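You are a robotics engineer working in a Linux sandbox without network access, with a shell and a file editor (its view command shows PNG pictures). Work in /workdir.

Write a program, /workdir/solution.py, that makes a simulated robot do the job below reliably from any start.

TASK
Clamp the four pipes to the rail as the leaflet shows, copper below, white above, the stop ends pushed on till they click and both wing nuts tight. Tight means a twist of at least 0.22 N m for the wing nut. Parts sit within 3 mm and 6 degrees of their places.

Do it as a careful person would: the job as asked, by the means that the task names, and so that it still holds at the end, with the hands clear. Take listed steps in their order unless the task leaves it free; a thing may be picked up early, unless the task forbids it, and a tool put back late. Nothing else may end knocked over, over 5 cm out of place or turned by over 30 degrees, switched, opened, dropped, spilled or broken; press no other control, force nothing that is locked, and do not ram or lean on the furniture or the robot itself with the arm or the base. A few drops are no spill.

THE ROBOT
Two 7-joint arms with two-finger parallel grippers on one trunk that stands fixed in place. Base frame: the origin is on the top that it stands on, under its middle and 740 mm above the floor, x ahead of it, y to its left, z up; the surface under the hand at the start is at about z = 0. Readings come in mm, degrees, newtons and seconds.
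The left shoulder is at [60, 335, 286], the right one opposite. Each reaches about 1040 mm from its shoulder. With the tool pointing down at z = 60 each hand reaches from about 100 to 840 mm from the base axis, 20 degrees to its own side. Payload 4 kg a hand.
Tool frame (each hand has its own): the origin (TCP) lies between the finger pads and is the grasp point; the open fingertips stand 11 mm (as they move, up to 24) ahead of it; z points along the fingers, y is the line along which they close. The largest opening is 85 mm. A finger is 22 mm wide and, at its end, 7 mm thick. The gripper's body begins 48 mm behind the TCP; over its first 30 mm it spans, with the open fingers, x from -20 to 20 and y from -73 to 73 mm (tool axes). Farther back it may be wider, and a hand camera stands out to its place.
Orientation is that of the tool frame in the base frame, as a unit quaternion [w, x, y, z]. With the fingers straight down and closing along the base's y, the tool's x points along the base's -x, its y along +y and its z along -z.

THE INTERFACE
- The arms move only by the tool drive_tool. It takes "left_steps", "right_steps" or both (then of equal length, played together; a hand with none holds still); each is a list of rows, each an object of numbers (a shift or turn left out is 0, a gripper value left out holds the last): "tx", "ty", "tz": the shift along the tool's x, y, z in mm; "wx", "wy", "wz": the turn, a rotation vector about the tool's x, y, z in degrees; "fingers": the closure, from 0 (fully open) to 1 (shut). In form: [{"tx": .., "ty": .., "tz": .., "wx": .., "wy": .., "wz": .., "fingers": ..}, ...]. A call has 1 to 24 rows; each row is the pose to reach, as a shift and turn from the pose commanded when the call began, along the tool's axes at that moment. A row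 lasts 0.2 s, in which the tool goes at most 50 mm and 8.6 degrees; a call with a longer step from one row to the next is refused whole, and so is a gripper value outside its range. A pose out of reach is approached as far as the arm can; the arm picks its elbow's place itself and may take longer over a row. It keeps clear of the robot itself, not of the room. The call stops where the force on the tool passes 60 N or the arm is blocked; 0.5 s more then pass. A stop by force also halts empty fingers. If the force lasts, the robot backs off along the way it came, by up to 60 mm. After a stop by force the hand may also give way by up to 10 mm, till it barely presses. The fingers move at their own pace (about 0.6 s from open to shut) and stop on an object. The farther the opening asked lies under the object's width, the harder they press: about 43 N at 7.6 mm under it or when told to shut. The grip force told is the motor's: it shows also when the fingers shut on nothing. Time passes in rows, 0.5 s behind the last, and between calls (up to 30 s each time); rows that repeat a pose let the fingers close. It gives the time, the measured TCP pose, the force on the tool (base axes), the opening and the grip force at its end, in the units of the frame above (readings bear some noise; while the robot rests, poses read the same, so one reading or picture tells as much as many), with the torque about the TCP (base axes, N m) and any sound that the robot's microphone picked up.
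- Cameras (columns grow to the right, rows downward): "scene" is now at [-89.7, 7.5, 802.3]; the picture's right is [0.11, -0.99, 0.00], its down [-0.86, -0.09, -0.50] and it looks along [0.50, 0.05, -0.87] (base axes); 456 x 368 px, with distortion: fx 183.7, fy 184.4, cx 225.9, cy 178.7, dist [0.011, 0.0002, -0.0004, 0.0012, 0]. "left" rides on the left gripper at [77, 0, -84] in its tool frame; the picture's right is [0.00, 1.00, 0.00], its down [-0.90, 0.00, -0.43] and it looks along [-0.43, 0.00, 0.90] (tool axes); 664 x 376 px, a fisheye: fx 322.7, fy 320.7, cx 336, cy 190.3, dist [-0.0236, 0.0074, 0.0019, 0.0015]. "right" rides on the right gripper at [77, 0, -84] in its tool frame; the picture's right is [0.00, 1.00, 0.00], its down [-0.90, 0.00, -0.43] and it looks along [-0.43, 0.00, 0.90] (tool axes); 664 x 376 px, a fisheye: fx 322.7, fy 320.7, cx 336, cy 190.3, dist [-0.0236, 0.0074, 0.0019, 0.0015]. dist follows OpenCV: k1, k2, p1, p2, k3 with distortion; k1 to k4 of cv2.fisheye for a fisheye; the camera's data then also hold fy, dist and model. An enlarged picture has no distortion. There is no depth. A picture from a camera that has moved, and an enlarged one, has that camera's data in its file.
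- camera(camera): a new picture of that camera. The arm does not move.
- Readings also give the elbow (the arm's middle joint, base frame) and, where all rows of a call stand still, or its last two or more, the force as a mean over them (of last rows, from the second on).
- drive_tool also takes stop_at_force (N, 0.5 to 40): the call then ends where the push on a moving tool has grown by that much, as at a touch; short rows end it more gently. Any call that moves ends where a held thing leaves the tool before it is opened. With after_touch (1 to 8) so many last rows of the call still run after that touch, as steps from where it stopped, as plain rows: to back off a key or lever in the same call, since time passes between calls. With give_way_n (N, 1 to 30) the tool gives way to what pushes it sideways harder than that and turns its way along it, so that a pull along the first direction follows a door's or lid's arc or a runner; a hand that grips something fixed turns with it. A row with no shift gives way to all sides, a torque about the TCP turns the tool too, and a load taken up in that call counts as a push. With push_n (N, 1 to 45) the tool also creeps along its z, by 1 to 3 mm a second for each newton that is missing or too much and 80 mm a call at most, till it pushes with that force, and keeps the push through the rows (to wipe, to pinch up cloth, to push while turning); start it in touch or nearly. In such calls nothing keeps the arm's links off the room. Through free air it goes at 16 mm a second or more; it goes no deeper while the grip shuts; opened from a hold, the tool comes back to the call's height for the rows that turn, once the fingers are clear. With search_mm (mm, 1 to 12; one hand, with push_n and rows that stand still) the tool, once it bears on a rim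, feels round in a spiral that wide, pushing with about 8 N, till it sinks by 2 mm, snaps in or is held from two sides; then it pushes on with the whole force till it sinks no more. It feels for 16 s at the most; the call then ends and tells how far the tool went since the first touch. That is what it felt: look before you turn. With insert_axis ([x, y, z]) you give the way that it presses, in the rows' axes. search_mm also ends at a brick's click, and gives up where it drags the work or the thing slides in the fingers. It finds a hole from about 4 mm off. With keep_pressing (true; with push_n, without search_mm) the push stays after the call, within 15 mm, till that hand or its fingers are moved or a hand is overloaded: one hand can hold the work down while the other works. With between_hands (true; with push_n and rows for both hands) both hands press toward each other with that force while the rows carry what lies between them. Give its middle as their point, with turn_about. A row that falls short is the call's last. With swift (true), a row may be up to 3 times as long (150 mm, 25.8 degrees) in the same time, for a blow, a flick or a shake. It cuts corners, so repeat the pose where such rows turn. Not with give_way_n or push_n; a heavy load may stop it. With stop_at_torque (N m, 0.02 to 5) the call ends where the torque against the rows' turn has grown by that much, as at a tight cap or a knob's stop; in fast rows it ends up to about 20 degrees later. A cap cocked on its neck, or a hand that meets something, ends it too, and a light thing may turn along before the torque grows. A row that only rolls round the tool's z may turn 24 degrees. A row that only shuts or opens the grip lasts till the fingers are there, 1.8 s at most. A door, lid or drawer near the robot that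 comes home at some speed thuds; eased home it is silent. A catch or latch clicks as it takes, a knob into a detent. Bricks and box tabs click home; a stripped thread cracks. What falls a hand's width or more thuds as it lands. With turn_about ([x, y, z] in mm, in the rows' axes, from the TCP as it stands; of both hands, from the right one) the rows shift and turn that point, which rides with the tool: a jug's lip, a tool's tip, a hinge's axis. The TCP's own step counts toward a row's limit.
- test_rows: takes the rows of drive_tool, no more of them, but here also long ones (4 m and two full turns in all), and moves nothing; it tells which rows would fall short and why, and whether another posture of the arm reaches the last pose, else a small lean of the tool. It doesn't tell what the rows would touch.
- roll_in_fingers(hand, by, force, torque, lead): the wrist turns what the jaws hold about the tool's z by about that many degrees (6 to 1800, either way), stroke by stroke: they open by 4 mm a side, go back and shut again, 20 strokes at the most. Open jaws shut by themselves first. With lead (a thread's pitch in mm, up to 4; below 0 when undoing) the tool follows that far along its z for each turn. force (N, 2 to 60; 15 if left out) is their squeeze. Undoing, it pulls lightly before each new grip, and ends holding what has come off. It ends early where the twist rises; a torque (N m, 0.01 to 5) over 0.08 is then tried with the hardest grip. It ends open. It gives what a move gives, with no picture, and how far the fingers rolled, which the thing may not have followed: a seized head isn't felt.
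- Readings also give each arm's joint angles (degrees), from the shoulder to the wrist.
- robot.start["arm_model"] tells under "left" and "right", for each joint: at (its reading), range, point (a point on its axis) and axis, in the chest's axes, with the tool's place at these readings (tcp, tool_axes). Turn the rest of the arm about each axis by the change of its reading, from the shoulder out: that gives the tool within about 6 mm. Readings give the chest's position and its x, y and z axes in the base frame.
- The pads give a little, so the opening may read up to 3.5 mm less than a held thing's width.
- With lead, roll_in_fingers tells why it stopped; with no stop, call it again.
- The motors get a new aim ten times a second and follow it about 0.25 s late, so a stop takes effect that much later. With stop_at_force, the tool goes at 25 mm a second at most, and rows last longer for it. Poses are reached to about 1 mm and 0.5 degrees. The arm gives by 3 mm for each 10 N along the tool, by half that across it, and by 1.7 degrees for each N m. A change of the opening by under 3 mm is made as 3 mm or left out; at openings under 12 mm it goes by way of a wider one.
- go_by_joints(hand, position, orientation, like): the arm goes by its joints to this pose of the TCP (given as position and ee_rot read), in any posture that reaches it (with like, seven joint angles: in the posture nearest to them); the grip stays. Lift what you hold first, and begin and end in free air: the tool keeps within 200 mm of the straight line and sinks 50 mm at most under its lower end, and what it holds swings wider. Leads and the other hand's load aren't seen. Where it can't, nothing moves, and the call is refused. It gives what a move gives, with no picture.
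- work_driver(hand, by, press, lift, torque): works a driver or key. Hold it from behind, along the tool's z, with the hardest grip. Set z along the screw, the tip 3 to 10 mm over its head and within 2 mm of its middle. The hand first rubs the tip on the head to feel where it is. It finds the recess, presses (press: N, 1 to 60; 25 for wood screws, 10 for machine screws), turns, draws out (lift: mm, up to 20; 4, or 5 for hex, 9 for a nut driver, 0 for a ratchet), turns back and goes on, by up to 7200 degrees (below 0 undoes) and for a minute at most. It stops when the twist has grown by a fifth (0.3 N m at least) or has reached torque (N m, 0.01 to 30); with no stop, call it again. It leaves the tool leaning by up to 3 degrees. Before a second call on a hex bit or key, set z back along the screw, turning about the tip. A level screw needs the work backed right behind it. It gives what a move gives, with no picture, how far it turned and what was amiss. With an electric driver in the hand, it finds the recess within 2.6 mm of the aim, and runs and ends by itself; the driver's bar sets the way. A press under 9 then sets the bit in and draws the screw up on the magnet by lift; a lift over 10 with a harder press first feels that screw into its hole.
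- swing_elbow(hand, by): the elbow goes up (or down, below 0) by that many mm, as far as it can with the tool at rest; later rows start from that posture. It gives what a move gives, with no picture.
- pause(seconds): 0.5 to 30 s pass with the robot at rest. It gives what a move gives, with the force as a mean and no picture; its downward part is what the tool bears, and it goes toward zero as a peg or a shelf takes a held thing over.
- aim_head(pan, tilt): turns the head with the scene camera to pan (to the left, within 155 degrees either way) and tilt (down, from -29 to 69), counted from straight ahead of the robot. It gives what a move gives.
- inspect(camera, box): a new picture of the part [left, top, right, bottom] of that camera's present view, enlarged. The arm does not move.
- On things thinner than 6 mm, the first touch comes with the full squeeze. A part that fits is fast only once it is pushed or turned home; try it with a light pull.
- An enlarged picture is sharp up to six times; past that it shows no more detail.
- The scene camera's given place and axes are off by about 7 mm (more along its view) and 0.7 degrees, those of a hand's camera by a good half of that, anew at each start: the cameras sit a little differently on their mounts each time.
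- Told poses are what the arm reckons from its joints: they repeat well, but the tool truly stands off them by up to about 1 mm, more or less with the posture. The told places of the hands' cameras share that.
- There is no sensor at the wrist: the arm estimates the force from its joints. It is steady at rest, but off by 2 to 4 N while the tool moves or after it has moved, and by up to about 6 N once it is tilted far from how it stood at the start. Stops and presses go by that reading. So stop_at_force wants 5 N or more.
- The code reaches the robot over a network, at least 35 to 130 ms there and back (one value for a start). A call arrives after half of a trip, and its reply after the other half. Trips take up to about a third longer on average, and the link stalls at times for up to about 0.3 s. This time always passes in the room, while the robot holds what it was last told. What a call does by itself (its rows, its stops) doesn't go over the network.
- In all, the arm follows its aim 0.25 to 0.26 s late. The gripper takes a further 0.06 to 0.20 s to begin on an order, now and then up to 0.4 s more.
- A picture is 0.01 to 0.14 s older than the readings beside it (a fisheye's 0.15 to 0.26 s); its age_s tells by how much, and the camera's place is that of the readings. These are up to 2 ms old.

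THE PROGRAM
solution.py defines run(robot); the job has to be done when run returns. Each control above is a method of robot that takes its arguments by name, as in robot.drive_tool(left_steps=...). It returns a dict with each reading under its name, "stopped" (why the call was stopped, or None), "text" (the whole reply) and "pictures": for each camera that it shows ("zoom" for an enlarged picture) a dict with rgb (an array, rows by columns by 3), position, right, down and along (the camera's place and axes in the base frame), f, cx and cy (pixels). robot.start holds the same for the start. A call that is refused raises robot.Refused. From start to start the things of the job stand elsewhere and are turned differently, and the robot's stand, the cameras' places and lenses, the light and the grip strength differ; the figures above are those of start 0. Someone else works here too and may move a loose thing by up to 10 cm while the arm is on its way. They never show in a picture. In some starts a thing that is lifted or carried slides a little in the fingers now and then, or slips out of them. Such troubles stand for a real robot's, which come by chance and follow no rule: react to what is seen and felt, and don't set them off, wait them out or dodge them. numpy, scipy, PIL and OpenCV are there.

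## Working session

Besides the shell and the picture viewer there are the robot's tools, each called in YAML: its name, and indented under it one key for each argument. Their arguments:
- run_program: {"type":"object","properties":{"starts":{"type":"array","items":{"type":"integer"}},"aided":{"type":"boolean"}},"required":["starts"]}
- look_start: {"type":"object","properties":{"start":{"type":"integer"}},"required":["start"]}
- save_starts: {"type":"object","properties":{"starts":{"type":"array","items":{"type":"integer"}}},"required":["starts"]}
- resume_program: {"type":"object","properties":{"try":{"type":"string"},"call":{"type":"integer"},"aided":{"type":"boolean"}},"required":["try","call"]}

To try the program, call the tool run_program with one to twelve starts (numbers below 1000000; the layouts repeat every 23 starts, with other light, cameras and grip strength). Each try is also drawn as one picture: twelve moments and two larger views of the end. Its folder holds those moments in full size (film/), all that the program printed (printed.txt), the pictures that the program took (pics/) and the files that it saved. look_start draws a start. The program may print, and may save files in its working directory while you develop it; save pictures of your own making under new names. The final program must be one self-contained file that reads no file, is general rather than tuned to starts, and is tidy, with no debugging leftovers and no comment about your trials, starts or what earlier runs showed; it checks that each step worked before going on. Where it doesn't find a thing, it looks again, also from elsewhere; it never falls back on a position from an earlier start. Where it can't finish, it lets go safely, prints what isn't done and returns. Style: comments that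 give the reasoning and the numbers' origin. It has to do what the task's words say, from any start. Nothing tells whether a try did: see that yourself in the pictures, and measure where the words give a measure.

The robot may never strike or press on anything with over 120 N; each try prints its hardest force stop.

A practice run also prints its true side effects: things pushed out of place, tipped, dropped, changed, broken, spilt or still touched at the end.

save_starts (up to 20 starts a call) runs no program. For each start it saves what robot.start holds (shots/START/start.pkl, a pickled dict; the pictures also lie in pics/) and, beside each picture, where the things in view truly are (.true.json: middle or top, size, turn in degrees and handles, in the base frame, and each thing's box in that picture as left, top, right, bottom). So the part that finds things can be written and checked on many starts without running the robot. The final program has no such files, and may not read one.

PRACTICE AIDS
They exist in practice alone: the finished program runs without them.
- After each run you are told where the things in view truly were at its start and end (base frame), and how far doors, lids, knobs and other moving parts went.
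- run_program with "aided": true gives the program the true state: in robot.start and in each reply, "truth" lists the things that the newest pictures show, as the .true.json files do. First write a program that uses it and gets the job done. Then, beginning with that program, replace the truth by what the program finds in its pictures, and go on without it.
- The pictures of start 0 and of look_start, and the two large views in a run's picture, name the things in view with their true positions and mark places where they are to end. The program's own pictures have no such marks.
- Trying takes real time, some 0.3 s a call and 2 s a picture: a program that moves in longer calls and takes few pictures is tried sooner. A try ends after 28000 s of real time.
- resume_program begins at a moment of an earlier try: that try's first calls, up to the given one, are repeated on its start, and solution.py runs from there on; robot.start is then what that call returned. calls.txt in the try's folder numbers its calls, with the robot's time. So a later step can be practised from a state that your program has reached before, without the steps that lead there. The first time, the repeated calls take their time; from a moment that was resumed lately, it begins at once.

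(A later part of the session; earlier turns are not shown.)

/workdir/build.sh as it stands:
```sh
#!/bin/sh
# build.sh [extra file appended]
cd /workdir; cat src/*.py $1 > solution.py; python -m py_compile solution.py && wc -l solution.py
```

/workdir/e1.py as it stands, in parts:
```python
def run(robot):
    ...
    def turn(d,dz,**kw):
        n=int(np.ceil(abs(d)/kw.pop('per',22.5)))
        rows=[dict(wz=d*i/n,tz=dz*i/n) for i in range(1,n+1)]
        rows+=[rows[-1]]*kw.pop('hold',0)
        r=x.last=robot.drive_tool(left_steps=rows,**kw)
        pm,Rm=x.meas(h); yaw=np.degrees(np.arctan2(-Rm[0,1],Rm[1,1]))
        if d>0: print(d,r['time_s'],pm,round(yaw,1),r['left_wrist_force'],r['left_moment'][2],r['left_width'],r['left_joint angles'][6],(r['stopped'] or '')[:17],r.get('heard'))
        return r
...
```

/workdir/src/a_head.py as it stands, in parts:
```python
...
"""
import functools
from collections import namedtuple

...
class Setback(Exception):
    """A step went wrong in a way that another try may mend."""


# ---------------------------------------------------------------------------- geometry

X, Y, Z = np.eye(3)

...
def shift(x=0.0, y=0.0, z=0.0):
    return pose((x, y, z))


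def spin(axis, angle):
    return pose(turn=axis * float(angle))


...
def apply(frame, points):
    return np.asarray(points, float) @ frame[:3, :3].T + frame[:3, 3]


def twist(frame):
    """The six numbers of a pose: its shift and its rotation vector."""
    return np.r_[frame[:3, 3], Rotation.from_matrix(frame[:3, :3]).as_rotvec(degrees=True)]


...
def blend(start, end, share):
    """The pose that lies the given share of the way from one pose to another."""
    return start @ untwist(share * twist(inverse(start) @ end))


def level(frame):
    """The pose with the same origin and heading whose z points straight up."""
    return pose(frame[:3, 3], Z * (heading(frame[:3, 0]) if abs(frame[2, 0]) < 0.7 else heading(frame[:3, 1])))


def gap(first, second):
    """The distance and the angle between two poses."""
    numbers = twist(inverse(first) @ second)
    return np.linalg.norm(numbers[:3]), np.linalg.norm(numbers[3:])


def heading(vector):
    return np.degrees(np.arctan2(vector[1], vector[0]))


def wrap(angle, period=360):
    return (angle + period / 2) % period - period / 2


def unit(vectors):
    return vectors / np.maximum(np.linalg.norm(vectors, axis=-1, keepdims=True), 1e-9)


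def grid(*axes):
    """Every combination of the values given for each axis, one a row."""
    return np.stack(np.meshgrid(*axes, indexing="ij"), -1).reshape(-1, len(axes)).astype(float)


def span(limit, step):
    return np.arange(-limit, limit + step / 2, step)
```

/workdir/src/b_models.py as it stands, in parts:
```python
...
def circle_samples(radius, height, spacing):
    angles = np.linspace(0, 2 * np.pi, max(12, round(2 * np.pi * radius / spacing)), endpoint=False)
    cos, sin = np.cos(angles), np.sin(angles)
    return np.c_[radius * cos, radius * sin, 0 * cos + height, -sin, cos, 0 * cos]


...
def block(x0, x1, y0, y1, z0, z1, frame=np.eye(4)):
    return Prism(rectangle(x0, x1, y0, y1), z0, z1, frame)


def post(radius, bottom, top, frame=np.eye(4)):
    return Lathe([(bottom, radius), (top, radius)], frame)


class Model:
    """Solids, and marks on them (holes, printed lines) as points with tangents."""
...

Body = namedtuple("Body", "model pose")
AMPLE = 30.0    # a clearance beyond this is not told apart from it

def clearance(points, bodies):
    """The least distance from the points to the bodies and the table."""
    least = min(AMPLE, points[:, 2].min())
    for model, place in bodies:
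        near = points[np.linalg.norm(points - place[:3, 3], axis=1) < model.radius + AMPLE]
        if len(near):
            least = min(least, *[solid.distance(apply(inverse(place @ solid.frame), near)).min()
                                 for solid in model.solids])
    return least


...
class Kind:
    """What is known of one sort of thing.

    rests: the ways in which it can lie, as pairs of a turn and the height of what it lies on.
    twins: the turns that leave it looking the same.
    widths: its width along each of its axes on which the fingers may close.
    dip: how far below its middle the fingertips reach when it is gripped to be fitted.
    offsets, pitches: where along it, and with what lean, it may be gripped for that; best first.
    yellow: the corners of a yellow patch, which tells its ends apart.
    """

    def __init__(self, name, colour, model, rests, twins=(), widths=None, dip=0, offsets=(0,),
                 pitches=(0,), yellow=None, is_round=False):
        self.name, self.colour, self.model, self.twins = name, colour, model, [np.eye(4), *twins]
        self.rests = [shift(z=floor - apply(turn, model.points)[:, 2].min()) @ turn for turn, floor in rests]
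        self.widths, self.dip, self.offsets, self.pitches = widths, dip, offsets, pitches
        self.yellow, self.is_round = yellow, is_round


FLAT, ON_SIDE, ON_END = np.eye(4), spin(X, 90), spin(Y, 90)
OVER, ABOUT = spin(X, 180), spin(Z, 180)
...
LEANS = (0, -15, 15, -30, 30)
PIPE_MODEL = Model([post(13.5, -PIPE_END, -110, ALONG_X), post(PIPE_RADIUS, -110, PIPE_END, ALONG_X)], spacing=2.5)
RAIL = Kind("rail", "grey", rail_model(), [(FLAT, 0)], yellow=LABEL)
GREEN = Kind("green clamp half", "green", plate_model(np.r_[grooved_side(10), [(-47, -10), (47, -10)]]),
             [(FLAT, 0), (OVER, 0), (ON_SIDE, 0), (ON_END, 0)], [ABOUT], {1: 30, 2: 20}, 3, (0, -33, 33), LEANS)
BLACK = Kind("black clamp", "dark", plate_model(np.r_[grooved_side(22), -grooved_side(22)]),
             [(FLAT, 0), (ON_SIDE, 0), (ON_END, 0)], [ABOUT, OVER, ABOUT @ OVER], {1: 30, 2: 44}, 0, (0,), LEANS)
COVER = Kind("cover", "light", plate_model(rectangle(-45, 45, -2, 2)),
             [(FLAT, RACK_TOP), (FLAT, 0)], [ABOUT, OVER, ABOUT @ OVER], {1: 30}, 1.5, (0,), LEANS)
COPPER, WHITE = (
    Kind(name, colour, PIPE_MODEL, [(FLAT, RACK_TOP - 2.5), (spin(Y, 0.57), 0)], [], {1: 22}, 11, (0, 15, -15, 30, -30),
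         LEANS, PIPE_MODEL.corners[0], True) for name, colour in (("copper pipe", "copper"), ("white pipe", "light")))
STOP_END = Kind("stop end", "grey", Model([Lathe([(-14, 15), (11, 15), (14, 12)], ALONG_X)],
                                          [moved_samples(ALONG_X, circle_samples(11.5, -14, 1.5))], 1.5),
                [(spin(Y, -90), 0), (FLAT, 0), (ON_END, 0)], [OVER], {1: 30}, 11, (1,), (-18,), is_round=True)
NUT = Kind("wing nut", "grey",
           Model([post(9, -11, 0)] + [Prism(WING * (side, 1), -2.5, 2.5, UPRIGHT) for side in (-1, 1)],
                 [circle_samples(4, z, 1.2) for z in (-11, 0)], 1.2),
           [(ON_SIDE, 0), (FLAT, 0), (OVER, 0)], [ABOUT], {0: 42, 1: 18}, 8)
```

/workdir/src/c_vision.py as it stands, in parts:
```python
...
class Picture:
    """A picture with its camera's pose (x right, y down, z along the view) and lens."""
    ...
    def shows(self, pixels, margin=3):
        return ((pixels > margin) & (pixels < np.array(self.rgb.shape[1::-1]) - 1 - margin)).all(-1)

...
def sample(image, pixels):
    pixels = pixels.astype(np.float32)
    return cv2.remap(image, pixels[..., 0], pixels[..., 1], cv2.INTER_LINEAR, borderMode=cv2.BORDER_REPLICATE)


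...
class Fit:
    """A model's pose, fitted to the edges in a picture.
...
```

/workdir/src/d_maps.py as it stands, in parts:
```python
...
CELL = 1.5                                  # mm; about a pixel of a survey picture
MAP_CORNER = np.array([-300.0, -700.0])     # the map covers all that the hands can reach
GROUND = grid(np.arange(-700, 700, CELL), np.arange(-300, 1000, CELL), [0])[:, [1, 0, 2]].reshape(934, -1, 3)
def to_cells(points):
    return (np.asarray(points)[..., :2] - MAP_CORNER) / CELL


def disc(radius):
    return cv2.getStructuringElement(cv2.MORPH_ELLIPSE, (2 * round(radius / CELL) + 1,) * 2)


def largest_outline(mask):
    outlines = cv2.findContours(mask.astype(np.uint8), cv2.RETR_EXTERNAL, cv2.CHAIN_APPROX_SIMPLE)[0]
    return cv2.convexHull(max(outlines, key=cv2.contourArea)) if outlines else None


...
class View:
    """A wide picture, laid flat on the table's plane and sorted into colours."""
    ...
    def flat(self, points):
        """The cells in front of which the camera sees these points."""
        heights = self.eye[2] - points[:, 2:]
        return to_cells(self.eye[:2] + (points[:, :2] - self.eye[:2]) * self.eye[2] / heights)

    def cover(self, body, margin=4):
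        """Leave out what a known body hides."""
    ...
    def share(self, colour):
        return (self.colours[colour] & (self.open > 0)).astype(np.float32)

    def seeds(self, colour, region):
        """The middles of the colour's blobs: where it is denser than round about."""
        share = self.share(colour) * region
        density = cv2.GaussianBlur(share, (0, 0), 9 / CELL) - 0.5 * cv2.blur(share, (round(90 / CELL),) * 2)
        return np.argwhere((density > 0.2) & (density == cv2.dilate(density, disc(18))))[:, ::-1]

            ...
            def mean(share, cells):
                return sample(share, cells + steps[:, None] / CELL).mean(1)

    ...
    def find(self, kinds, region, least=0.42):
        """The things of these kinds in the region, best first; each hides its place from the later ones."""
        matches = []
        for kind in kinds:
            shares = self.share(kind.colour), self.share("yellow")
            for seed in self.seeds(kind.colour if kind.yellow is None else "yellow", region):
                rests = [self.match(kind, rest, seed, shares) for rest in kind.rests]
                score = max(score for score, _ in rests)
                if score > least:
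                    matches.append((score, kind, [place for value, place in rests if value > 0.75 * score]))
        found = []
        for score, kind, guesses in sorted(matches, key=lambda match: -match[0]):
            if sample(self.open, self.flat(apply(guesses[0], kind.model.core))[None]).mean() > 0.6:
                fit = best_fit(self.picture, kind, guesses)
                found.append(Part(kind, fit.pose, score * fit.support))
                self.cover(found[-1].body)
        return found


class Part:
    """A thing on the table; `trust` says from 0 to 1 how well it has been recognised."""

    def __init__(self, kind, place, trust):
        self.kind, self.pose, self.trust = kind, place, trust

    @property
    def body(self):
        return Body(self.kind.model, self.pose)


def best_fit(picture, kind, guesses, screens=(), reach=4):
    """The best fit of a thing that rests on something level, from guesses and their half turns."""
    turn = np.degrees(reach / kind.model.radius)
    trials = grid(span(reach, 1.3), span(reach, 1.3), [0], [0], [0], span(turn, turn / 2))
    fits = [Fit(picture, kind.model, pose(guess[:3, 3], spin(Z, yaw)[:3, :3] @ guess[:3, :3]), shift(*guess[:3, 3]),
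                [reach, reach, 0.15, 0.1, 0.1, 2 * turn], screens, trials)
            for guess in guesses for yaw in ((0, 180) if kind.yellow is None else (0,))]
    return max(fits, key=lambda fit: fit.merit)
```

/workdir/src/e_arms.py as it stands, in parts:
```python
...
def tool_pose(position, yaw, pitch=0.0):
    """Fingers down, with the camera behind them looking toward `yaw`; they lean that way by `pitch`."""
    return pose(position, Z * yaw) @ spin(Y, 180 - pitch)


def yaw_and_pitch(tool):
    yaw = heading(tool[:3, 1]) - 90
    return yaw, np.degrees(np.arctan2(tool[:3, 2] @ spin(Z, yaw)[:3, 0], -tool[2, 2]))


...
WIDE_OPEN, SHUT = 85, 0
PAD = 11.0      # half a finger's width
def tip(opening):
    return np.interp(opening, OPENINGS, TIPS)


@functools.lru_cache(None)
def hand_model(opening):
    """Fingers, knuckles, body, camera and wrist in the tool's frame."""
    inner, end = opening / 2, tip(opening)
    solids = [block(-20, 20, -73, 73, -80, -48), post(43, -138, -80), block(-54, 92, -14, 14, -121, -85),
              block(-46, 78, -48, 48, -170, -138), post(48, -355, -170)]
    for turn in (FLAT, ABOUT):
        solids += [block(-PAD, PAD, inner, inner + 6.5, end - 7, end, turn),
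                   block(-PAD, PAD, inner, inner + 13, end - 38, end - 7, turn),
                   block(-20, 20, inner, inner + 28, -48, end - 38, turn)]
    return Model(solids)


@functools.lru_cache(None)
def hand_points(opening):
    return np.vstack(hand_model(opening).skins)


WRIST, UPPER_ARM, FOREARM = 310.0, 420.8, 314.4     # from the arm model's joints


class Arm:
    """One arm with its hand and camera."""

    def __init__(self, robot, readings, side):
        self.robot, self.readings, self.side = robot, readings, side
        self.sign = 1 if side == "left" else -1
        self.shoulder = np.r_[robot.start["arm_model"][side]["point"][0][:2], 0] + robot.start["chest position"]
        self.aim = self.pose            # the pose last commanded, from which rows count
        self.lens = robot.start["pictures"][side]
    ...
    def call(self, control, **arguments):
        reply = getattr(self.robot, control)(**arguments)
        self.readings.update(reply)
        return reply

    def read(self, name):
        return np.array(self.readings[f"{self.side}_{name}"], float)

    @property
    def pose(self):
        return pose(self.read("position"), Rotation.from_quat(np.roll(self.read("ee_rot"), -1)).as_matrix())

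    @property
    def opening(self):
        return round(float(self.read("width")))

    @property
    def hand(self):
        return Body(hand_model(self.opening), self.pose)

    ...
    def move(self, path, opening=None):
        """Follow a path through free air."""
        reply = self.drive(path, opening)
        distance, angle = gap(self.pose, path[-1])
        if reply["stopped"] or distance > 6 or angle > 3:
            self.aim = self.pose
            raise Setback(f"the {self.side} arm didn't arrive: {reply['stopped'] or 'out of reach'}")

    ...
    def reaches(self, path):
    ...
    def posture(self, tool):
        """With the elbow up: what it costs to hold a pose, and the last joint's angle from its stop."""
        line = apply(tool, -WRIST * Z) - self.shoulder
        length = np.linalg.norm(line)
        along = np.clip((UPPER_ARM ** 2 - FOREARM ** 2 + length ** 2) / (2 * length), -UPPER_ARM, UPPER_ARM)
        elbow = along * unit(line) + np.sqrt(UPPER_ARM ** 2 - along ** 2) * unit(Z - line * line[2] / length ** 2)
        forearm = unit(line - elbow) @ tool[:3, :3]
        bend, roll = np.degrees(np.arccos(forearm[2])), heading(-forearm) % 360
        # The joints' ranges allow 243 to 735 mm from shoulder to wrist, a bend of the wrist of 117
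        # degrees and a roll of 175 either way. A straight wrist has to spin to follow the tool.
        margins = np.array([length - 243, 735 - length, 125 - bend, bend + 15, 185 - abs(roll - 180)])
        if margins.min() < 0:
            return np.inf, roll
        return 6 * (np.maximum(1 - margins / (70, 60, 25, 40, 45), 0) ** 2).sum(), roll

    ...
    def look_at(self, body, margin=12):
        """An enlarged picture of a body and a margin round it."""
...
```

View /workdir/pics/m1.png

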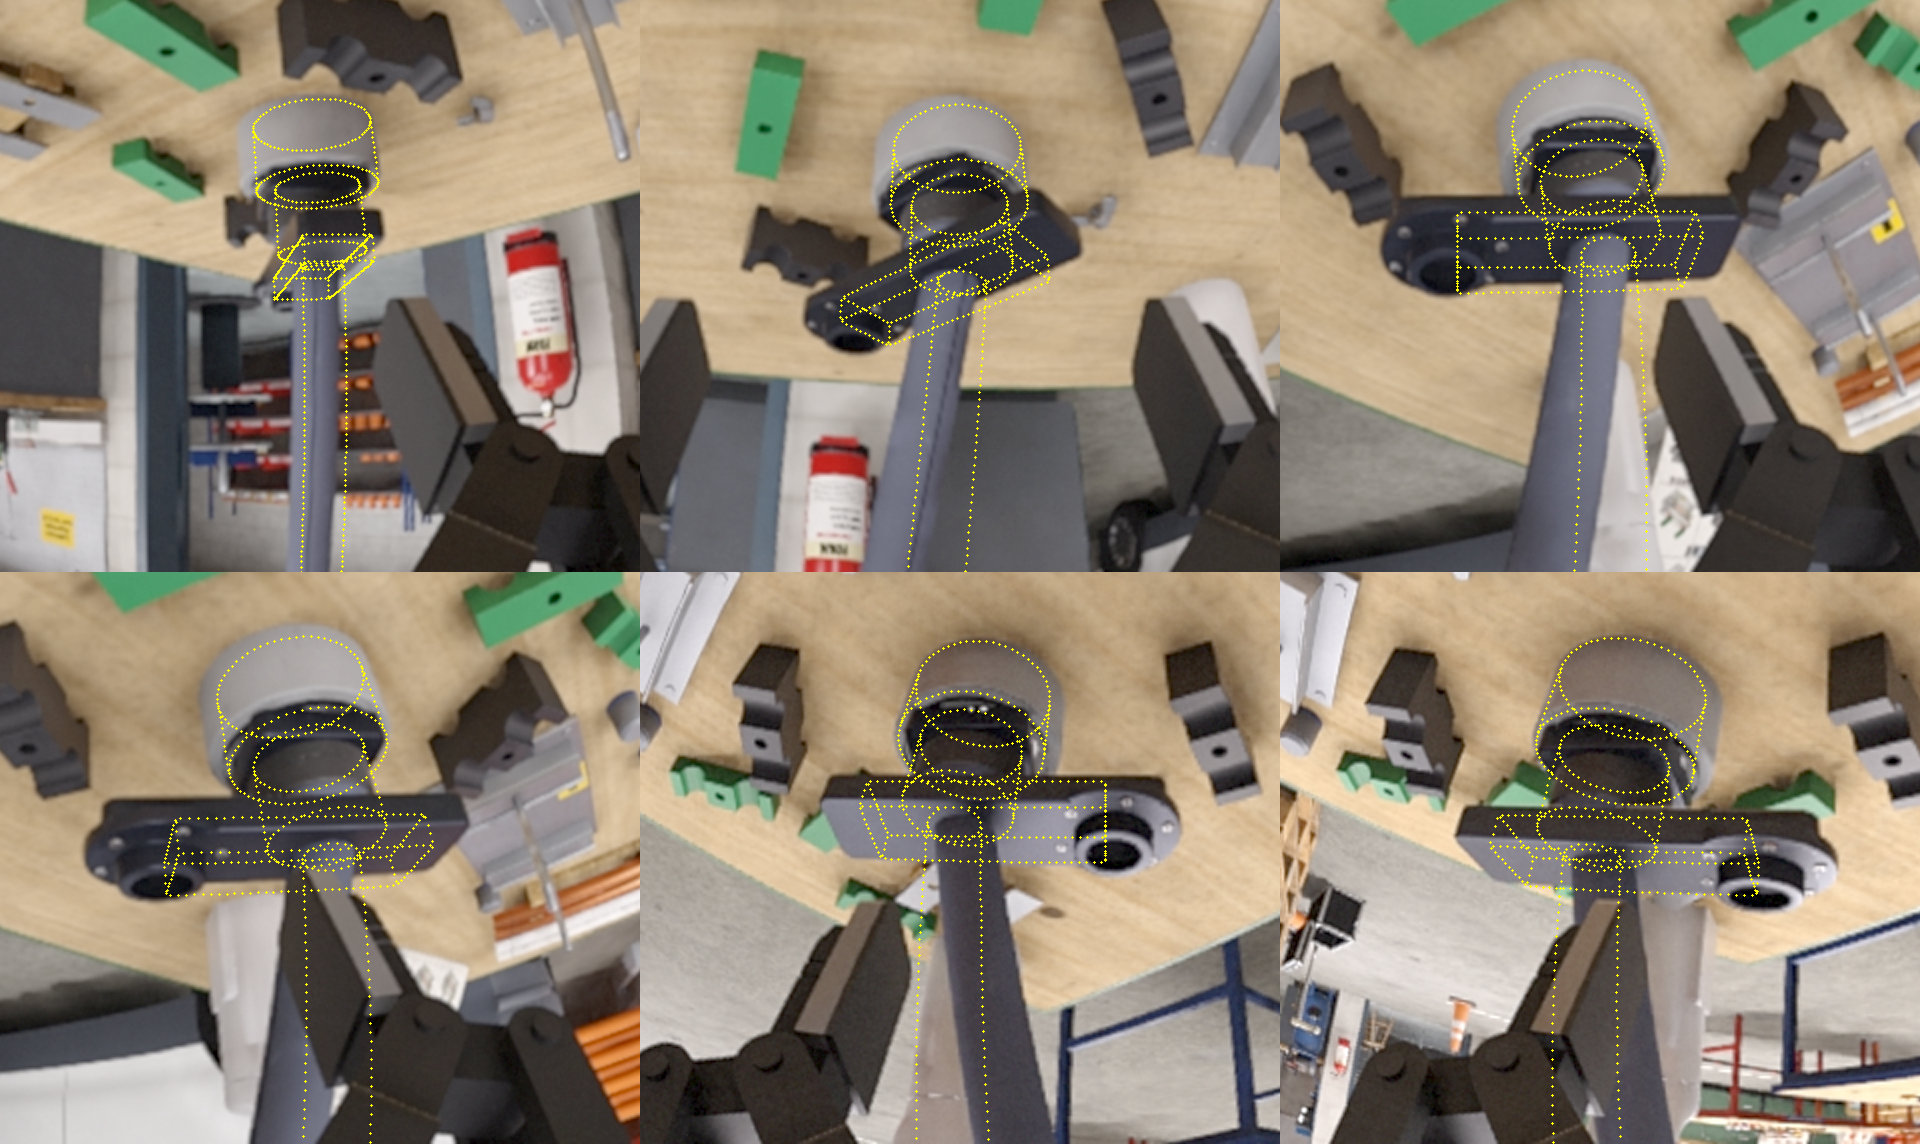

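```bash
cd /workdir
python - <<'E'
s=open('/workdir/src/b_models.py').read()
s=s.replace('''    """The least distance from the points to the bodies and the table."""
    least = min(AMPLE, points[:, 2].min())''','''    """The least distance from the points to the bodies."""
    least = AMPLE''')
s=s.replace('''Body = namedtuple("Body", "model pose")
''','''class Body(namedtuple("Body", "model pose")):
    """A model in its place."""

    @property
    def points(self):
        return apply(self.pose, np.vstack(self.model.skins))


''')
s=s.replace("offsets, pitches: where along it, and with what lean, it may be gripped for that; best first.","offsets, pitches, facings: where along it, with what lean and from which end it may be gripped for that.")
s=s.replace("pitches=(0,), yellow=None","pitches=(0,), facings=(0, 180), yellow=None")
s=s.replace("        self.yellow, self.is_round = yellow, is_round","        self.facings, self.yellow, self.is_round = facings, yellow, is_round")
s=s.replace("{1: 30, 2: 44}, 0, (0,), LEANS)","{1: 30, 2: 44}, 0,\n             (0, -33, 33), LEANS)")
s=s.replace("LEANS, PIPE_MODEL.corners[0], True) for name","LEANS, yellow=PIPE_MODEL.corners[0], is_round=True)\n    for name")
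s=s.replace("(1,), (-18,), is_round","(1,), (-18,), (0,), is_round")
open('/workdir/src/b_models.py','w').write(s)

s=open('/workdir/src/e_arms.py').read()
a=s.index('@functools.lru_cache(None)\ndef hand_model'); b=s.index('WRIST, UPPER_ARM')
s=s[:a]+'''@functools.lru_cache(None)
def finger_model(opening):
    """The gripper's front, which its camera sees: the palm, and for each finger its tip, pad and knuckle."""
    inner, end = opening / 2, tip(opening)
    solids = [block(-20, 20, -73, 73, -80, -48)]
    for turn in (FLAT, ABOUT):
        solids += [block(-PAD, PAD, inner, inner + 6.5, end - 7, end, turn),
                   block(-PAD, PAD, inner, inner + 13, end - 38, end - 7, turn),
                   block(-20, 20, inner, inner + 28, -48, end - 38, turn)]
    return Model(solids)


@functools.lru_cache(None)
def hand_model(opening):
    """The same with the gripper's body, the camera and its bracket, and the wrist."""
    return Model(finger_model(opening).solids + [post(43, -138, -80), block(-54, 92, -14, 14, -121, -85),
                                                 block(-46, 78, -48, 48, -170, -138), post(48, -355, -170)])


def raised(frame, height):
    return shift(z=height) @ frame


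def creep(start, end, step):
    """Poses a short row apart, for a gentle touch."""
    return [blend(start, end, share) for share in np.linspace(0, 1, int(gap(start, end)[0] / step) + 2)]


'''+s[b:]
s=s.replace('''    def hand(self):
        return Body(hand_model(self.opening), self.pose)''','''    def fingers(self):
        return Body(finger_model(self.opening), self.pose)''')
s=s.replace('''        margins = np.array([length - 243, 735 - length, 125 - bend, bend + 15, 185 - abs(roll - 180)])''','''        # Right over the shoulder the arm leans far back, or swings round.
        margins = np.array([length - 243, 735 - length, 125 - bend, bend + 15, 185 - abs(roll - 180),
                            np.hypot(line[0], line[1]) - 60])''')
s=s.replace("(70, 60, 25, 40, 45)","(70, 60, 25, 40, 45, 180)")
open('/workdir/src/e_arms.py','w').write(s)

s=open('/workdir/src/d_maps.py').read()
s=s.replace('''                fit = best_fit(self.picture, kind, guesses)
                found.append(Part(kind, fit.pose, score * fit.support))''','''                fit = best_fit(self.picture, kind, guesses)
                found.append(Part(kind, fit.pose, score * fit.support, guesses))''')
s=s.replace('''            if sample(self.open, self.flat(apply(guesses[0], kind.model.core))[None]).mean() > 0.6:''','''            if self.filled(Body(kind.model, guesses[0]), kind.colour) > 0.5:''')
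s=s.replace('''    def seeds(self''','''    def filled(self, body, colour):
        """The share of a body's outline that shows this colour."""
        return sample(self.share(colour), self.flat(apply(body.pose, body.model.core))[None]).mean()

    def seeds(self''')
s=s.replace('''how well it has been recognised."""

    def __init__(self, kind, place, trust):
        self.kind, self.pose, self.trust = kind, place, trust''','''how well it has been recognised, and
    `guesses` are other ways in which it may lie."""

    def __init__(self, kind, place, trust=1.0, guesses=()):
        self.kind, self.pose, self.trust, self.guesses = kind, place, trust, list(guesses)''')
a=s.index('def best_fit')
s=s[:a]+'''def best_fit(picture, kind, guesses, screens=(), reach=4):
    """The best fit of a thing that rests on something level. An outline hardly tells its ends apart,
    nor a small thing's sides, so the guesses are also tried turned round."""
    turn = np.degrees(reach / kind.model.radius)
    trials = grid(span(reach, 1.3), span(reach, 1.3), [0], [0], [0], span(turn, turn / 2))
    yaws = range(0, 360, 90) if kind.model.radius < 30 else (0,) if kind.yellow is not None else (0, 180)
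    fits = [Fit(picture, kind.model, pose(guess[:3, 3], spin(Z, yaw)[:3, :3] @ guess[:3, :3]), shift(*guess[:3, 3]),
                [reach, reach, 0.15, 0.1, 0.1, 2 * turn], screens, trials) for guess in guesses for yaw in yaws]
    return max(fits, key=lambda fit: fit.merit)


'''
open('/workdir/src/d_maps.py','w').write(s)
E
cat > src/f_table.py <<'E'
# ------------------------------------------------------------------ what is on the table

# The robot's own mast (foot, plate and pole) and the columns of its arms, measured in the hands' pictures.
ROBOT_BODIES = [Body(Model([post(51, 0, 80), block(-116, 66, -25, 25, 78, 104), post(18, 104, 118, shift(-88)),
                            post(17, 0, 700, pose((-5, 0, 100), Y * -11))]), FLAT),
                Body(Model([post(50, 0, 340)]), shift(60, 330)), Body(Model([post(50, 0, 340)]), shift(60, -330))]
# The wood that a pipe or a cover starts on, in that part's frame.
RACK = Model([block(-85, 85, -48, 48, -25, -15), block(-85, -55, -48, 48, -25, -5), block(55, 85, -48, 48, -25, -5)])
BATTEN = Model([block(-14, 14, -35, 35, -16, -5)])
NEEDED = {GREEN: 4, BLACK: 2, COVER: 2, COPPER: 2, WHITE: 2, STOP_END: 4, NUT: 2}
SURE, POSSIBLE = 0.45, 0.22     # of a part's trust


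class Table:
    """All that has been seen of the table and the things on it."""

    def __init__(self):
        self.bare = np.zeros(GROUND.shape[:2], bool)    # where wood has been seen
        self.top = np.zeros(GROUND.shape[:2], np.uint8)
        self.rail, self.leaflet, self.stands = None, [], []
        self.loose, self.fitted = [], []                # the poses of fitted parts are in the rail's frame

    def assembly(self, rail=None, without=None):
        rail = self.rail if rail is None else rail
        return [] if rail is None else [Body(RAIL.model, rail)] + [
            Body(part.kind.model, rail @ part.pose) for part in self.fitted if part is not without]

    def bodies(self, without=None):
        return (ROBOT_BODIES + self.leaflet + self.stands + self.assembly()
                + [part.body for part in self.loose if part is not without])

    def missing(self):
        parts = self.fitted + [part for part in self.loose if part.trust > SURE]
        return [kind for kind, count in NEEDED.items() if sum(part.kind is kind for part in parts) < count]

    def map(self, view):
        """Add the wood that a view shows. The top is the outline round the largest stretch of it."""
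        self.bare |= cv2.morphologyEx(view.share("wood"), cv2.MORPH_OPEN, disc(4)) > 0
        outline = largest_outline(self.bare)
        if outline is not None:
            self.top = cv2.fillConvexPoly(np.zeros_like(self.top), outline, 1)

    def find_leaflet(self):
        """The leaflet hides the largest part of the top. Its foot is that part's longest side toward
        the rail, and from there it leans back at 45 degrees."""
        hidden = self.top & ~self.bare
        cv2.circle(hidden, to_cells(self.rail[:3, 3]).astype(int).tolist(), round(160 / CELL), 0, -1)
        outline = largest_outline(cv2.morphologyEx(hidden, cv2.MORPH_OPEN, disc(20)))
        if outline is None:
            return
        corners = cv2.approxPolyDP(outline, 8 / CELL, True)[:, 0] * CELL + MAP_CORNER
        sides = np.roll(corners, -1, 0) - corners
        middles, backs = corners + sides / 2, sides @ [[0, 1], [-1, 0]]
        backs *= np.sign((backs * (corners.mean(0) - middles)).sum(1))[:, None]
        foot = (backs * unit(middles - self.rail[:2, 3])).sum(1).argmax()
        half = max(np.linalg.norm(sides[foot]), 420) / 2 + 25
        slope = pose([*middles[foot], 0], Z * heading(backs[foot])) @ spin(Y, -47)
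        self.leaflet = [Body(Model([block(-3, 420, -half, half, -60, 0)]), slope)]

    def note(self, view):
        """Bring the list of loose parts up to date with a view."""
        for body in self.leaflet + self.assembly():
            view.cover(body)
        self.loose = [part for part in self.loose if view.filled(part.body, "wood") < 0.6]
        for part in self.loose:
            if part.trust > 0.6 and view.filled(part.body, part.kind.colour) > 0.75:
                view.cover(part.body)
        # Large things first, since a corner of one may pass for a small one.
        for kinds in ([COPPER, WHITE], [GREEN], [BLACK, COVER], [STOP_END, NUT]):
            for part in view.find(kinds, cv2.dilate(self.top, disc(25))):
                self.add(part)

    def add(self, part):
        """Take a find into the list, unless it is off the top or a better one is in its place."""
        core = apply(part.pose, part.kind.model.core)
        if part.trust < POSSIBLE or sample(self.top, to_cells(core)[None]).mean() < 0.7:
            return
        rivals = [other for other in self.loose if clearance(core, [other.body]) < -3]
        if all(part.trust > other.trust for other in rivals):
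            self.loose = [other for other in self.loose if other not in rivals] + [part]
            stand = {COPPER: RACK, WHITE: RACK, COVER: BATTEN}.get(part.kind)
            if stand and part.trust > SURE and not self.fitted:
                self.stands = [body for body in self.stands if gap(body.pose, part.pose)[0] > 20]
                self.stands.append(Body(stand, level(part.pose) @ shift(z=part.kind.rests[0][2, 3] - part.pose[2, 3])))

    def free_spots(self, without):
        """A few places to set a part down: roomy, well inside the top and handy for both arms."""
        spots = grid(np.arange(160, 600, 35), np.arange(-280, 300, 35), [5])
        spots = spots[sample(cv2.erode(self.top, disc(60)), to_cells(spots)[None])[0] > 0]
        rings = [circle_samples(radius, 0, 15)[:, :3] for radius in (10, 35, 60, 85, 110)]
        bodies = self.bodies(without)

        def cost(spot):
            room = next((count for count, ring in enumerate(rings) if clearance(spot + ring, bodies) < 12), len(rings))
            return np.linalg.norm(spot[:2] - (340, 0)) / 150 - room

        chosen = []
        for spot in sorted(spots, key=cost):
            if len(chosen) < 3 and all(np.linalg.norm(spot - other) > 80 for other in chosen):
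                chosen.append(spot)
        return chosen


E
cat > src/h_job.py <<'E'
# ----------------------------------------------------------------------------- the job

# Places to look from, for the left hand (x, y, z, yaw, pitch); the right hand mirrors them.
FIRST_LOOKS = [(560, 170, 340, 180, -15), (330, 230, 360, 180, -15), (210, 130, 360, 90, -15)]
MORE_LOOKS = [[(250, 300, 260, 180, 10), (300, 0, 260, 135, -10), (480, 60, 260, 90, -15), (650, 250, 260, 90, -15)],
              [(100, 130, 280, -130, 20), (-80, 130, 260, -90, 20)]]
PARK = (400, 560, 380)                          # beside the work and over the leaflet
PARK_JOINTS = (-33, 13, 0, 78, 0, 89)           # there, with the elbow straight up
PASSAGE = [(320, 170), (110, 115), (-110, 115)]  # between an arm's column and the mast


class Job:
    """The two arms, and what is known of the table."""

    def __init__(self, robot):
        readings = dict(robot.start)
        self.robot, self.table = robot, Table()
        self.arms = [Arm(robot, readings, side) for side in ("left", "right")]

    def other(self, arm):
        return self.arms[arm is self.arms[0]]

    # ---- moving about

    def route(self, arm, goal, load=None, then=(), opening=WIDE_OPEN):
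        """A path that keeps the hand and its load clear of the room, and that the arm can follow
        on to the poses `then`. Paths may rise, go by the passage, and turn the wrist either way."""
        start = arm.aim
        (yaw, pitch), (last_yaw, last_pitch) = yaw_and_pitch(start), yaw_and_pitch(goal)
        passage = np.array(PASSAGE) * (1, arm.sign)
        detours = [passage[:0]] + [passage[i:j][::way] for i in range(3) for j in range(i + 1, 4)
                                   for way in ((1, -1) if j > i + 1 else (1,))]
        paths = []
        for height, detour, turns in itertools.product((0, 200, 270, 380), detours, (-1, 0, 1)):
            turn = wrap(last_yaw - yaw) + 360 * turns
            ends = np.maximum([start[2, 3], goal[2, 3]], height)
            if abs(turn) > 440 or (height and ends[0] + ends[1] < start[2, 3] + goal[2, 3] + 10):
                continue
            corners = np.vstack([start[:2, 3], detour, goal[:2, 3]])
            lengths = np.r_[0, np.cumsum(np.linalg.norm(np.diff(corners, axis=0), axis=1) + 1e-6)]
            shares = np.linspace(0, 1, min(int(max(lengths[-1] / 47, abs(turn) / 24)) + 2, 20))
            places = np.c_[[np.interp(shares, lengths / lengths[-1], column) for column in corners.T]].T
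            path = [tool_pose([*place, np.interp(share, (0, 1), ends)], yaw + share * turn,
                              pitch + share * (last_pitch - pitch)) for share, place in zip(shares, places)]
            strains, rolls = np.transpose([arm.posture(tool) for tool in path[::2] + [goal]])
            cost = (lengths[-1] + 2 * (ends.sum() - start[2, 3] - goal[2, 3])) / 200 + abs(turn) / 150
            cost += np.minimum(strains, 30).mean() + 15 * (np.abs(np.diff(rolls)).max() > 180)
            # A pose is repeated at a corner, which the lagging arm would cut.
            paths.append((cost, path[:1] * (2 if ends[0] > start[2, 3] else 0) + path[1:-1]
                          + path[-1:] * (2 if ends[1] > goal[2, 3] else 0) + [goal]))
        points = Body(hand_model(opening), FLAT).points
        if load:
            points = np.vstack([points, load.body.points])
        bodies = self.table.bodies() + [Body(hand_model(WIDE_OPEN), self.other(arm).pose)]
        margin = min(18, *[clearance(apply(tool, points), bodies) - 2 for tool in (start, goal)])
        tests = 0
        for _, path in sorted(paths, key=lambda entry: entry[0]):
            if tests < 7 and all(clearance(apply(tool, points), bodies) > margin for first, second in
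                                 zip([start] + path, path) for tool in creep(first, second, 25)[1:]):
                tests += 1
                if arm.reaches(path[-22:] + list(then)):
                    return path
        raise OutOfReach(f"the {arm.side} arm has no way to {goal[:3, 3].round()}")

    def travel(self, arm, goal, then=(), alone=True):
        """Go to a pose through free air, with the other arm out of the way; an empty hand opens."""
        if alone:
            self.park(self.other(arm))
        if arm.load:
            arm.move(self.route(arm, goal, arm.load, then, arm.opening))
        else:
            arm.move(self.route(arm, goal, None, then), WIDE_OPEN)

    def park(self, arm):
        place = np.array(PARK) * (1, arm.sign, 1)
        if np.linalg.norm(arm.aim[:3, 3] - place) < 20:
            return
        bearing, joints = heading(place - arm.shoulder), arm.read("joint angles")
        roll = np.clip(-arm.sign * joints[6], -100, 100)
        goal = tool_pose(place, bearing + 180 + roll)
        try:
            self.travel(arm, goal, alone=False)
        except OutOfReach:
            self.travel(arm, raised(arm.aim, max(0, PARK[2] - arm.aim[2, 3])), alone=False)
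        # Rows let the elbow wander; a move by the joints puts it back.
        if gap(arm.aim, goal)[0] > 20 or np.abs(arm.read("joint angles")[[2, 4]]).max() > 40:
            quaternion = np.roll(Rotation.from_matrix(goal[:3, :3]).as_quat(), 1)
            arm.call("go_by_joints", hand=arm.side, position=place.tolist(), orientation=quaternion.tolist(),
                     like=[*PARK_JOINTS, float(-arm.sign * roll)])
            arm.aim = arm.pose

    # ---- looking

    def tour(self, looks):
        """Yield an arm with a wide picture from each of the places that it can get to."""
        for arm in sorted(self.arms, key=lambda arm: abs(arm.aim[1, 3])):
            for x, y, z, yaw, pitch in looks:
                with contextlib.suppress(OutOfReach):
                    self.travel(arm, tool_pose((x, arm.sign * y, z), arm.sign * yaw, pitch))
                    yield arm, arm.look()

    def view(self, picture, fingers):
        view = View(picture, ROBOT_BODIES + [fingers])
        self.table.map(view)
        return view

    def survey(self):
        """Find the rail, calibrate both cameras on it, and then find the leaflet and the parts."""
        shots, rails = [], []
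        for looks in (FIRST_LOOKS, MORE_LOOKS[0]):
            for arm, picture in self.tour(looks):
                shots.append((arm, picture, arm.fingers))
                rails += self.view(picture, arm.fingers).find([RAIL], self.table.top)
            rail = max(rails, key=lambda part: part.trust, default=None)
            if rail and rail.trust > POSSIBLE:
                break
        else:
            raise Setback("the rail wasn't found")
        self.table.rail = rail.pose
        self.table.find_leaflet()
        for arm in sorted(self.arms, key=lambda arm: abs(arm.aim[1, 3])):
            self.calibrate(arm)
        self.table.bare[:] = False
        views = [self.view(picture.corrected(arm.correction), fingers) for arm, picture, fingers in shots]
        self.table.find_leaflet()
        for view in views:
            self.table.note(view)
        self.search(MORE_LOOKS)

    def search(self, tours):
        """Look from more places for as long as parts are missing."""
        for looks in tours:
            if self.table.missing():
                for arm, picture in self.tour(looks):
                    self.table.note(self.view(picture, arm.fingers))
                    if not self.table.missing():
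                        return

    def overview(self, arm, yaw, pitch=-15, distance=330):
        """An enlarged picture of the rail, which is held a little above the fingers in it."""
        tool = tool_pose((0, 0, 0), yaw, pitch)
        camera = tool @ arm.mount
        self.travel(arm, shift(*(self.table.rail[:3, 3] - apply(camera, (0, -0.1 * distance, distance)))) @ tool)
        return arm.look_at(Body(RAIL.model, self.table.rail), 25)

    def calibrate(self, arm):
        """Views from four sides tell the camera's offset, which turns with the hand, from the rail's place."""
        bearing, fits = heading(self.table.rail[:3, 3] - arm.shoulder), []
        for roll, pitch, distance in ((50, -15, 350), (135, 10, 330), (225, -25, 360), (310, 0, 330), (180, -10, 400)):
            if len(fits) < 4:
                with contextlib.suppress(OutOfReach):
                    picture = self.overview(arm, bearing + roll, pitch, distance)
                    fit = Fit(picture, RAIL.model, self.table.rail, self.table.rail, [9, 9, 7, 1, 1, 2], [arm.fingers],
                              grid(span(18, 1.5), span(18, 1.5), span(9, 4.5), [0], [0], span(1.5, 0.75)))
                    fits += [fit] if fit.support > 0.55 else []
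        if len(fits) < 3:
            raise Setback(f"the {arm.side} camera doesn't see the rail well enough")
        arm.correction, arm.rail = calibrate(fits, self.table.rail)
        self.table.rail = arm.rail


E
python - <<'E'
s=open('/workdir/src/a_head.py').read()
s=s.replace("import functools\n","import contextlib\nimport copy\nimport functools\nimport itertools\n")
s=s.replace('''may mend."""
''','''may mend."""


class OutOfReach(Setback):
    """An arm has no way to a pose; it hasn't moved."""
''')
open('/workdir/src/a_head.py','w').write(s)
s=open('/workdir/src/c_vision.py').read()
s=s.replace('''    @property
    def eye(self):''','''    def corrected(self, correction):
        picture = copy.copy(self)
        picture.frame = self.told @ correction
        return picture

    @property
    def eye(self):''')
open('/workdir/src/c_vision.py','w').write(s)
E
cat > x_survey.py <<'E'
def run(robot):
    import pickle, time
    np.set_printoptions(precision=2,suppress=True,linewidth=150)
    job=Job(robot); shots=[]; fits=[]
    old=Arm.look
    def look(arm):
        d=arm.call("camera", camera=arm.side)["pictures"][arm.side]; shots.append((arm.side,d,arm.pose,arm.opening)); return Picture(d,arm.correction)
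    Arm.look=look
    global calibrate
    oc=calibrate
    def calibrate(f,r):
        c,r=oc(f,r); print('cal',[round(float(x.support),2) for x in f],twist(c),twist(r)[[0,1,2,5]]); return c,r
    try: job.survey()
    finally: pickle.dump((shots,{a.side:(a.correction,a.rail) for a in job.arms}),open('views.pkl','wb'))
    print(len(shots),'missing',[k.name for k in job.table.missing()],'cpu',round(time.process_time()))
E
./build.sh x_survey.py
```

```text
1143 solution.py
```

run_program:
  starts: [3,5]

```text
start 3: the program ran to its end; ended at 202 s after 90 calls; force stops 0; side effects: none; picture: runs/018_start3/film.png
truly, at the start (base frame, mm): green clamp half middle [228.0, 73.0, 10.0], turned -108.0 degrees; black middle clamp middle [144.0, -6.0, 22.0], turned -15.0 degrees; green clamp half middle [128.0, 100.0, 10.0], turned 130.0 degrees; clamp cover plate middle [70.0, 184.0, 16.0], turned 139.0 degrees; green clamp half middle [130.0, 241.0, 10.0], turned 51.0 degrees; black middle clamp middle [-141.0, 0.0, 22.0], turned -157.0 degrees; green clamp half middle [-64.0, 106.0, 10.0], turned 121.0 degrees; clamp cover plate middle [18.0, 228.0, 16.0], turned 139.0 degrees; copper pipe length middle [491.0, -287.0, 25.0], turned 126.0 degrees; copper pipe length middle [527.0, -335.0, 25.0], turned 126.0 degrees; white pipe length middle [562.0, -384.0, 25.0], turned 126.0 degrees; white pipe length middle [597.0, -432.0, 25.0], turned 126.0 degrees; wing nut middle [48.0, -115.0, 9.0], turned -174.0 degrees; wing nut middle [489.0, -131.0, 9.0], turned -117.0 degrees; pipe stop end middle [589.0, -141.0, 14.0], turned -130.0 degrees; pipe stop end middle [335.0, -311.0, 14.0], turned 22.0 degrees
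truly, at the end (base frame, mm): green clamp half middle [228.0, 73.0, 10.0], turned -108.0 degrees; black middle clamp middle [144.0, -6.0, 22.0], turned -15.0 degrees; green clamp half middle [128.0, 100.0, 10.0], turned 130.0 degrees; clamp cover plate middle [70.0, 184.0, 16.0], turned 139.0 degrees; green clamp half middle [130.0, 241.0, 10.0], turned 51.0 degrees; black middle clamp middle [-141.0, 0.0, 22.0], turned -157.0 degrees; green clamp half middle [-64.0, 106.0, 10.0], turned 121.0 degrees; clamp cover plate middle [18.0, 228.0, 16.0], turned 139.0 degrees; copper pipe length middle [491.0, -287.0, 25.0], turned 126.0 degrees; copper pipe length middle [527.0, -335.0, 25.0], turned 126.0 degrees; white pipe length middle [562.0, -384.0, 25.0], turned 126.0 degrees; white pipe length middle [597.0, -432.0, 25.0], turned 126.0 degrees; wing nut middle [48.0, -115.0, 9.0], turned -174.0 degrees; wing nut middle [489.0, -131.0, 9.0], turned -117.0 degrees; pipe stop end middle [589.0, -141.0, 14.0], turned -130.0 degrees; pipe stop end middle [335.0, -311.0, 14.0], turned 22.0 degrees
cal [0.9, 0.82, 0.89, 0.83] [-1.46 -5.22 -1.48  0.01 -0.34  0.04] [ 276.   -149.45   -1.14  134.65]
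cal [0.85, 0.75, 0.84, 0.81] [ 1.54  2.24 -0.28  0.27  0.24 -0.3 ] [ 275.37 -148.61   -0.99  135.51]
16 missing [] cpu 86

start 5: the program ran to its end; ended at 240 s after 100 calls; force stops 0; side effects: none; picture: runs/018_start5/film.png
truly, at the start (base frame, mm): green clamp half middle [522.0, 95.0, 10.0], turned -42.0 degrees; black middle clamp middle [356.0, 82.0, 22.0], turned -47.0 degrees; green clamp half middle [162.0, 35.0, 10.0], turned 94.0 degrees; clamp cover plate middle [243.0, 219.0, 16.0], turned 112.0 degrees; green clamp half middle [296.0, 142.0, 10.0], turned 112.0 degrees; black middle clamp middle [372.0, 270.0, 22.0], turned -171.0 degrees; green clamp half middle [62.0, 120.0, 10.0], turned 154.0 degrees; clamp cover plate middle [218.0, 283.0, 16.0], turned 112.0 degrees; copper pipe length middle [675.0, -241.0, 25.0], turned 154.0 degrees; copper pipe length middle [729.0, -268.0, 25.0], turned 154.0 degrees; white pipe length middle [783.0, -295.0, 25.0], turned 154.0 degrees; white pipe length middle [837.0, -321.0, 25.0], turned 154.0 degrees; wing nut middle [606.0, -24.0, 9.0], turned 163.0 degrees; wing nut middle [335.0, -35.0, 9.0], turned 29.0 degrees; pipe stop end middle [491.0, -12.0, 14.0], turned 73.0 degrees; pipe stop end middle [267.0, -99.0, 14.0], turned 11.0 degrees
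truly, at the end (base frame, mm): green clamp half middle [522.0, 95.0, 10.0], turned -42.0 degrees; black middle clamp middle [356.0, 82.0, 22.0], turned -47.0 degrees; green clamp half middle [162.0, 35.0, 10.0], turned 94.0 degrees; clamp cover plate middle [243.0, 219.0, 16.0], turned 112.0 degrees; green clamp half middle [296.0, 142.0, 10.0], turned 112.0 degrees; black middle clamp middle [372.0, 270.0, 22.0], turned -171.0 degrees; green clamp half middle [62.0, 120.0, 10.0], turned 154.0 degrees; clamp cover plate middle [218.0, 283.0, 16.0], turned 112.0 degrees; copper pipe length middle [675.0, -241.0, 25.0], turned 154.0 degrees; copper pipe length middle [729.0, -268.0, 25.0], turned 154.0 degrees; white pipe length middle [783.0, -295.0, 25.0], turned 154.0 degrees; white pipe length middle [837.0, -321.0, 25.0], turned 154.0 degrees; wing nut middle [606.0, -24.0, 9.0], turned 163.0 degrees; wing nut middle [335.0, -35.0, 9.0], turned 29.0 degrees; pipe stop end middle [491.0, -12.0, 14.0], turned 73.0 degrees; pipe stop end middle [267.0, -99.0, 14.0], turned 11.0 degrees
cal [0.89, 0.81, 0.89, 0.78] [-2.61 -2.55  3.95  0.14 -0.1  -0.17] [ 453.7  -112.93    1.84  135.16]
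cal [0.85, 0.82, 0.83, 0.8] [ 7.47  1.04 -2.3  -0.33  0.07 -0.29] [ 451.92 -112.77    1.29  135.07]
18 missing ['white pipe'] cpu 106
```

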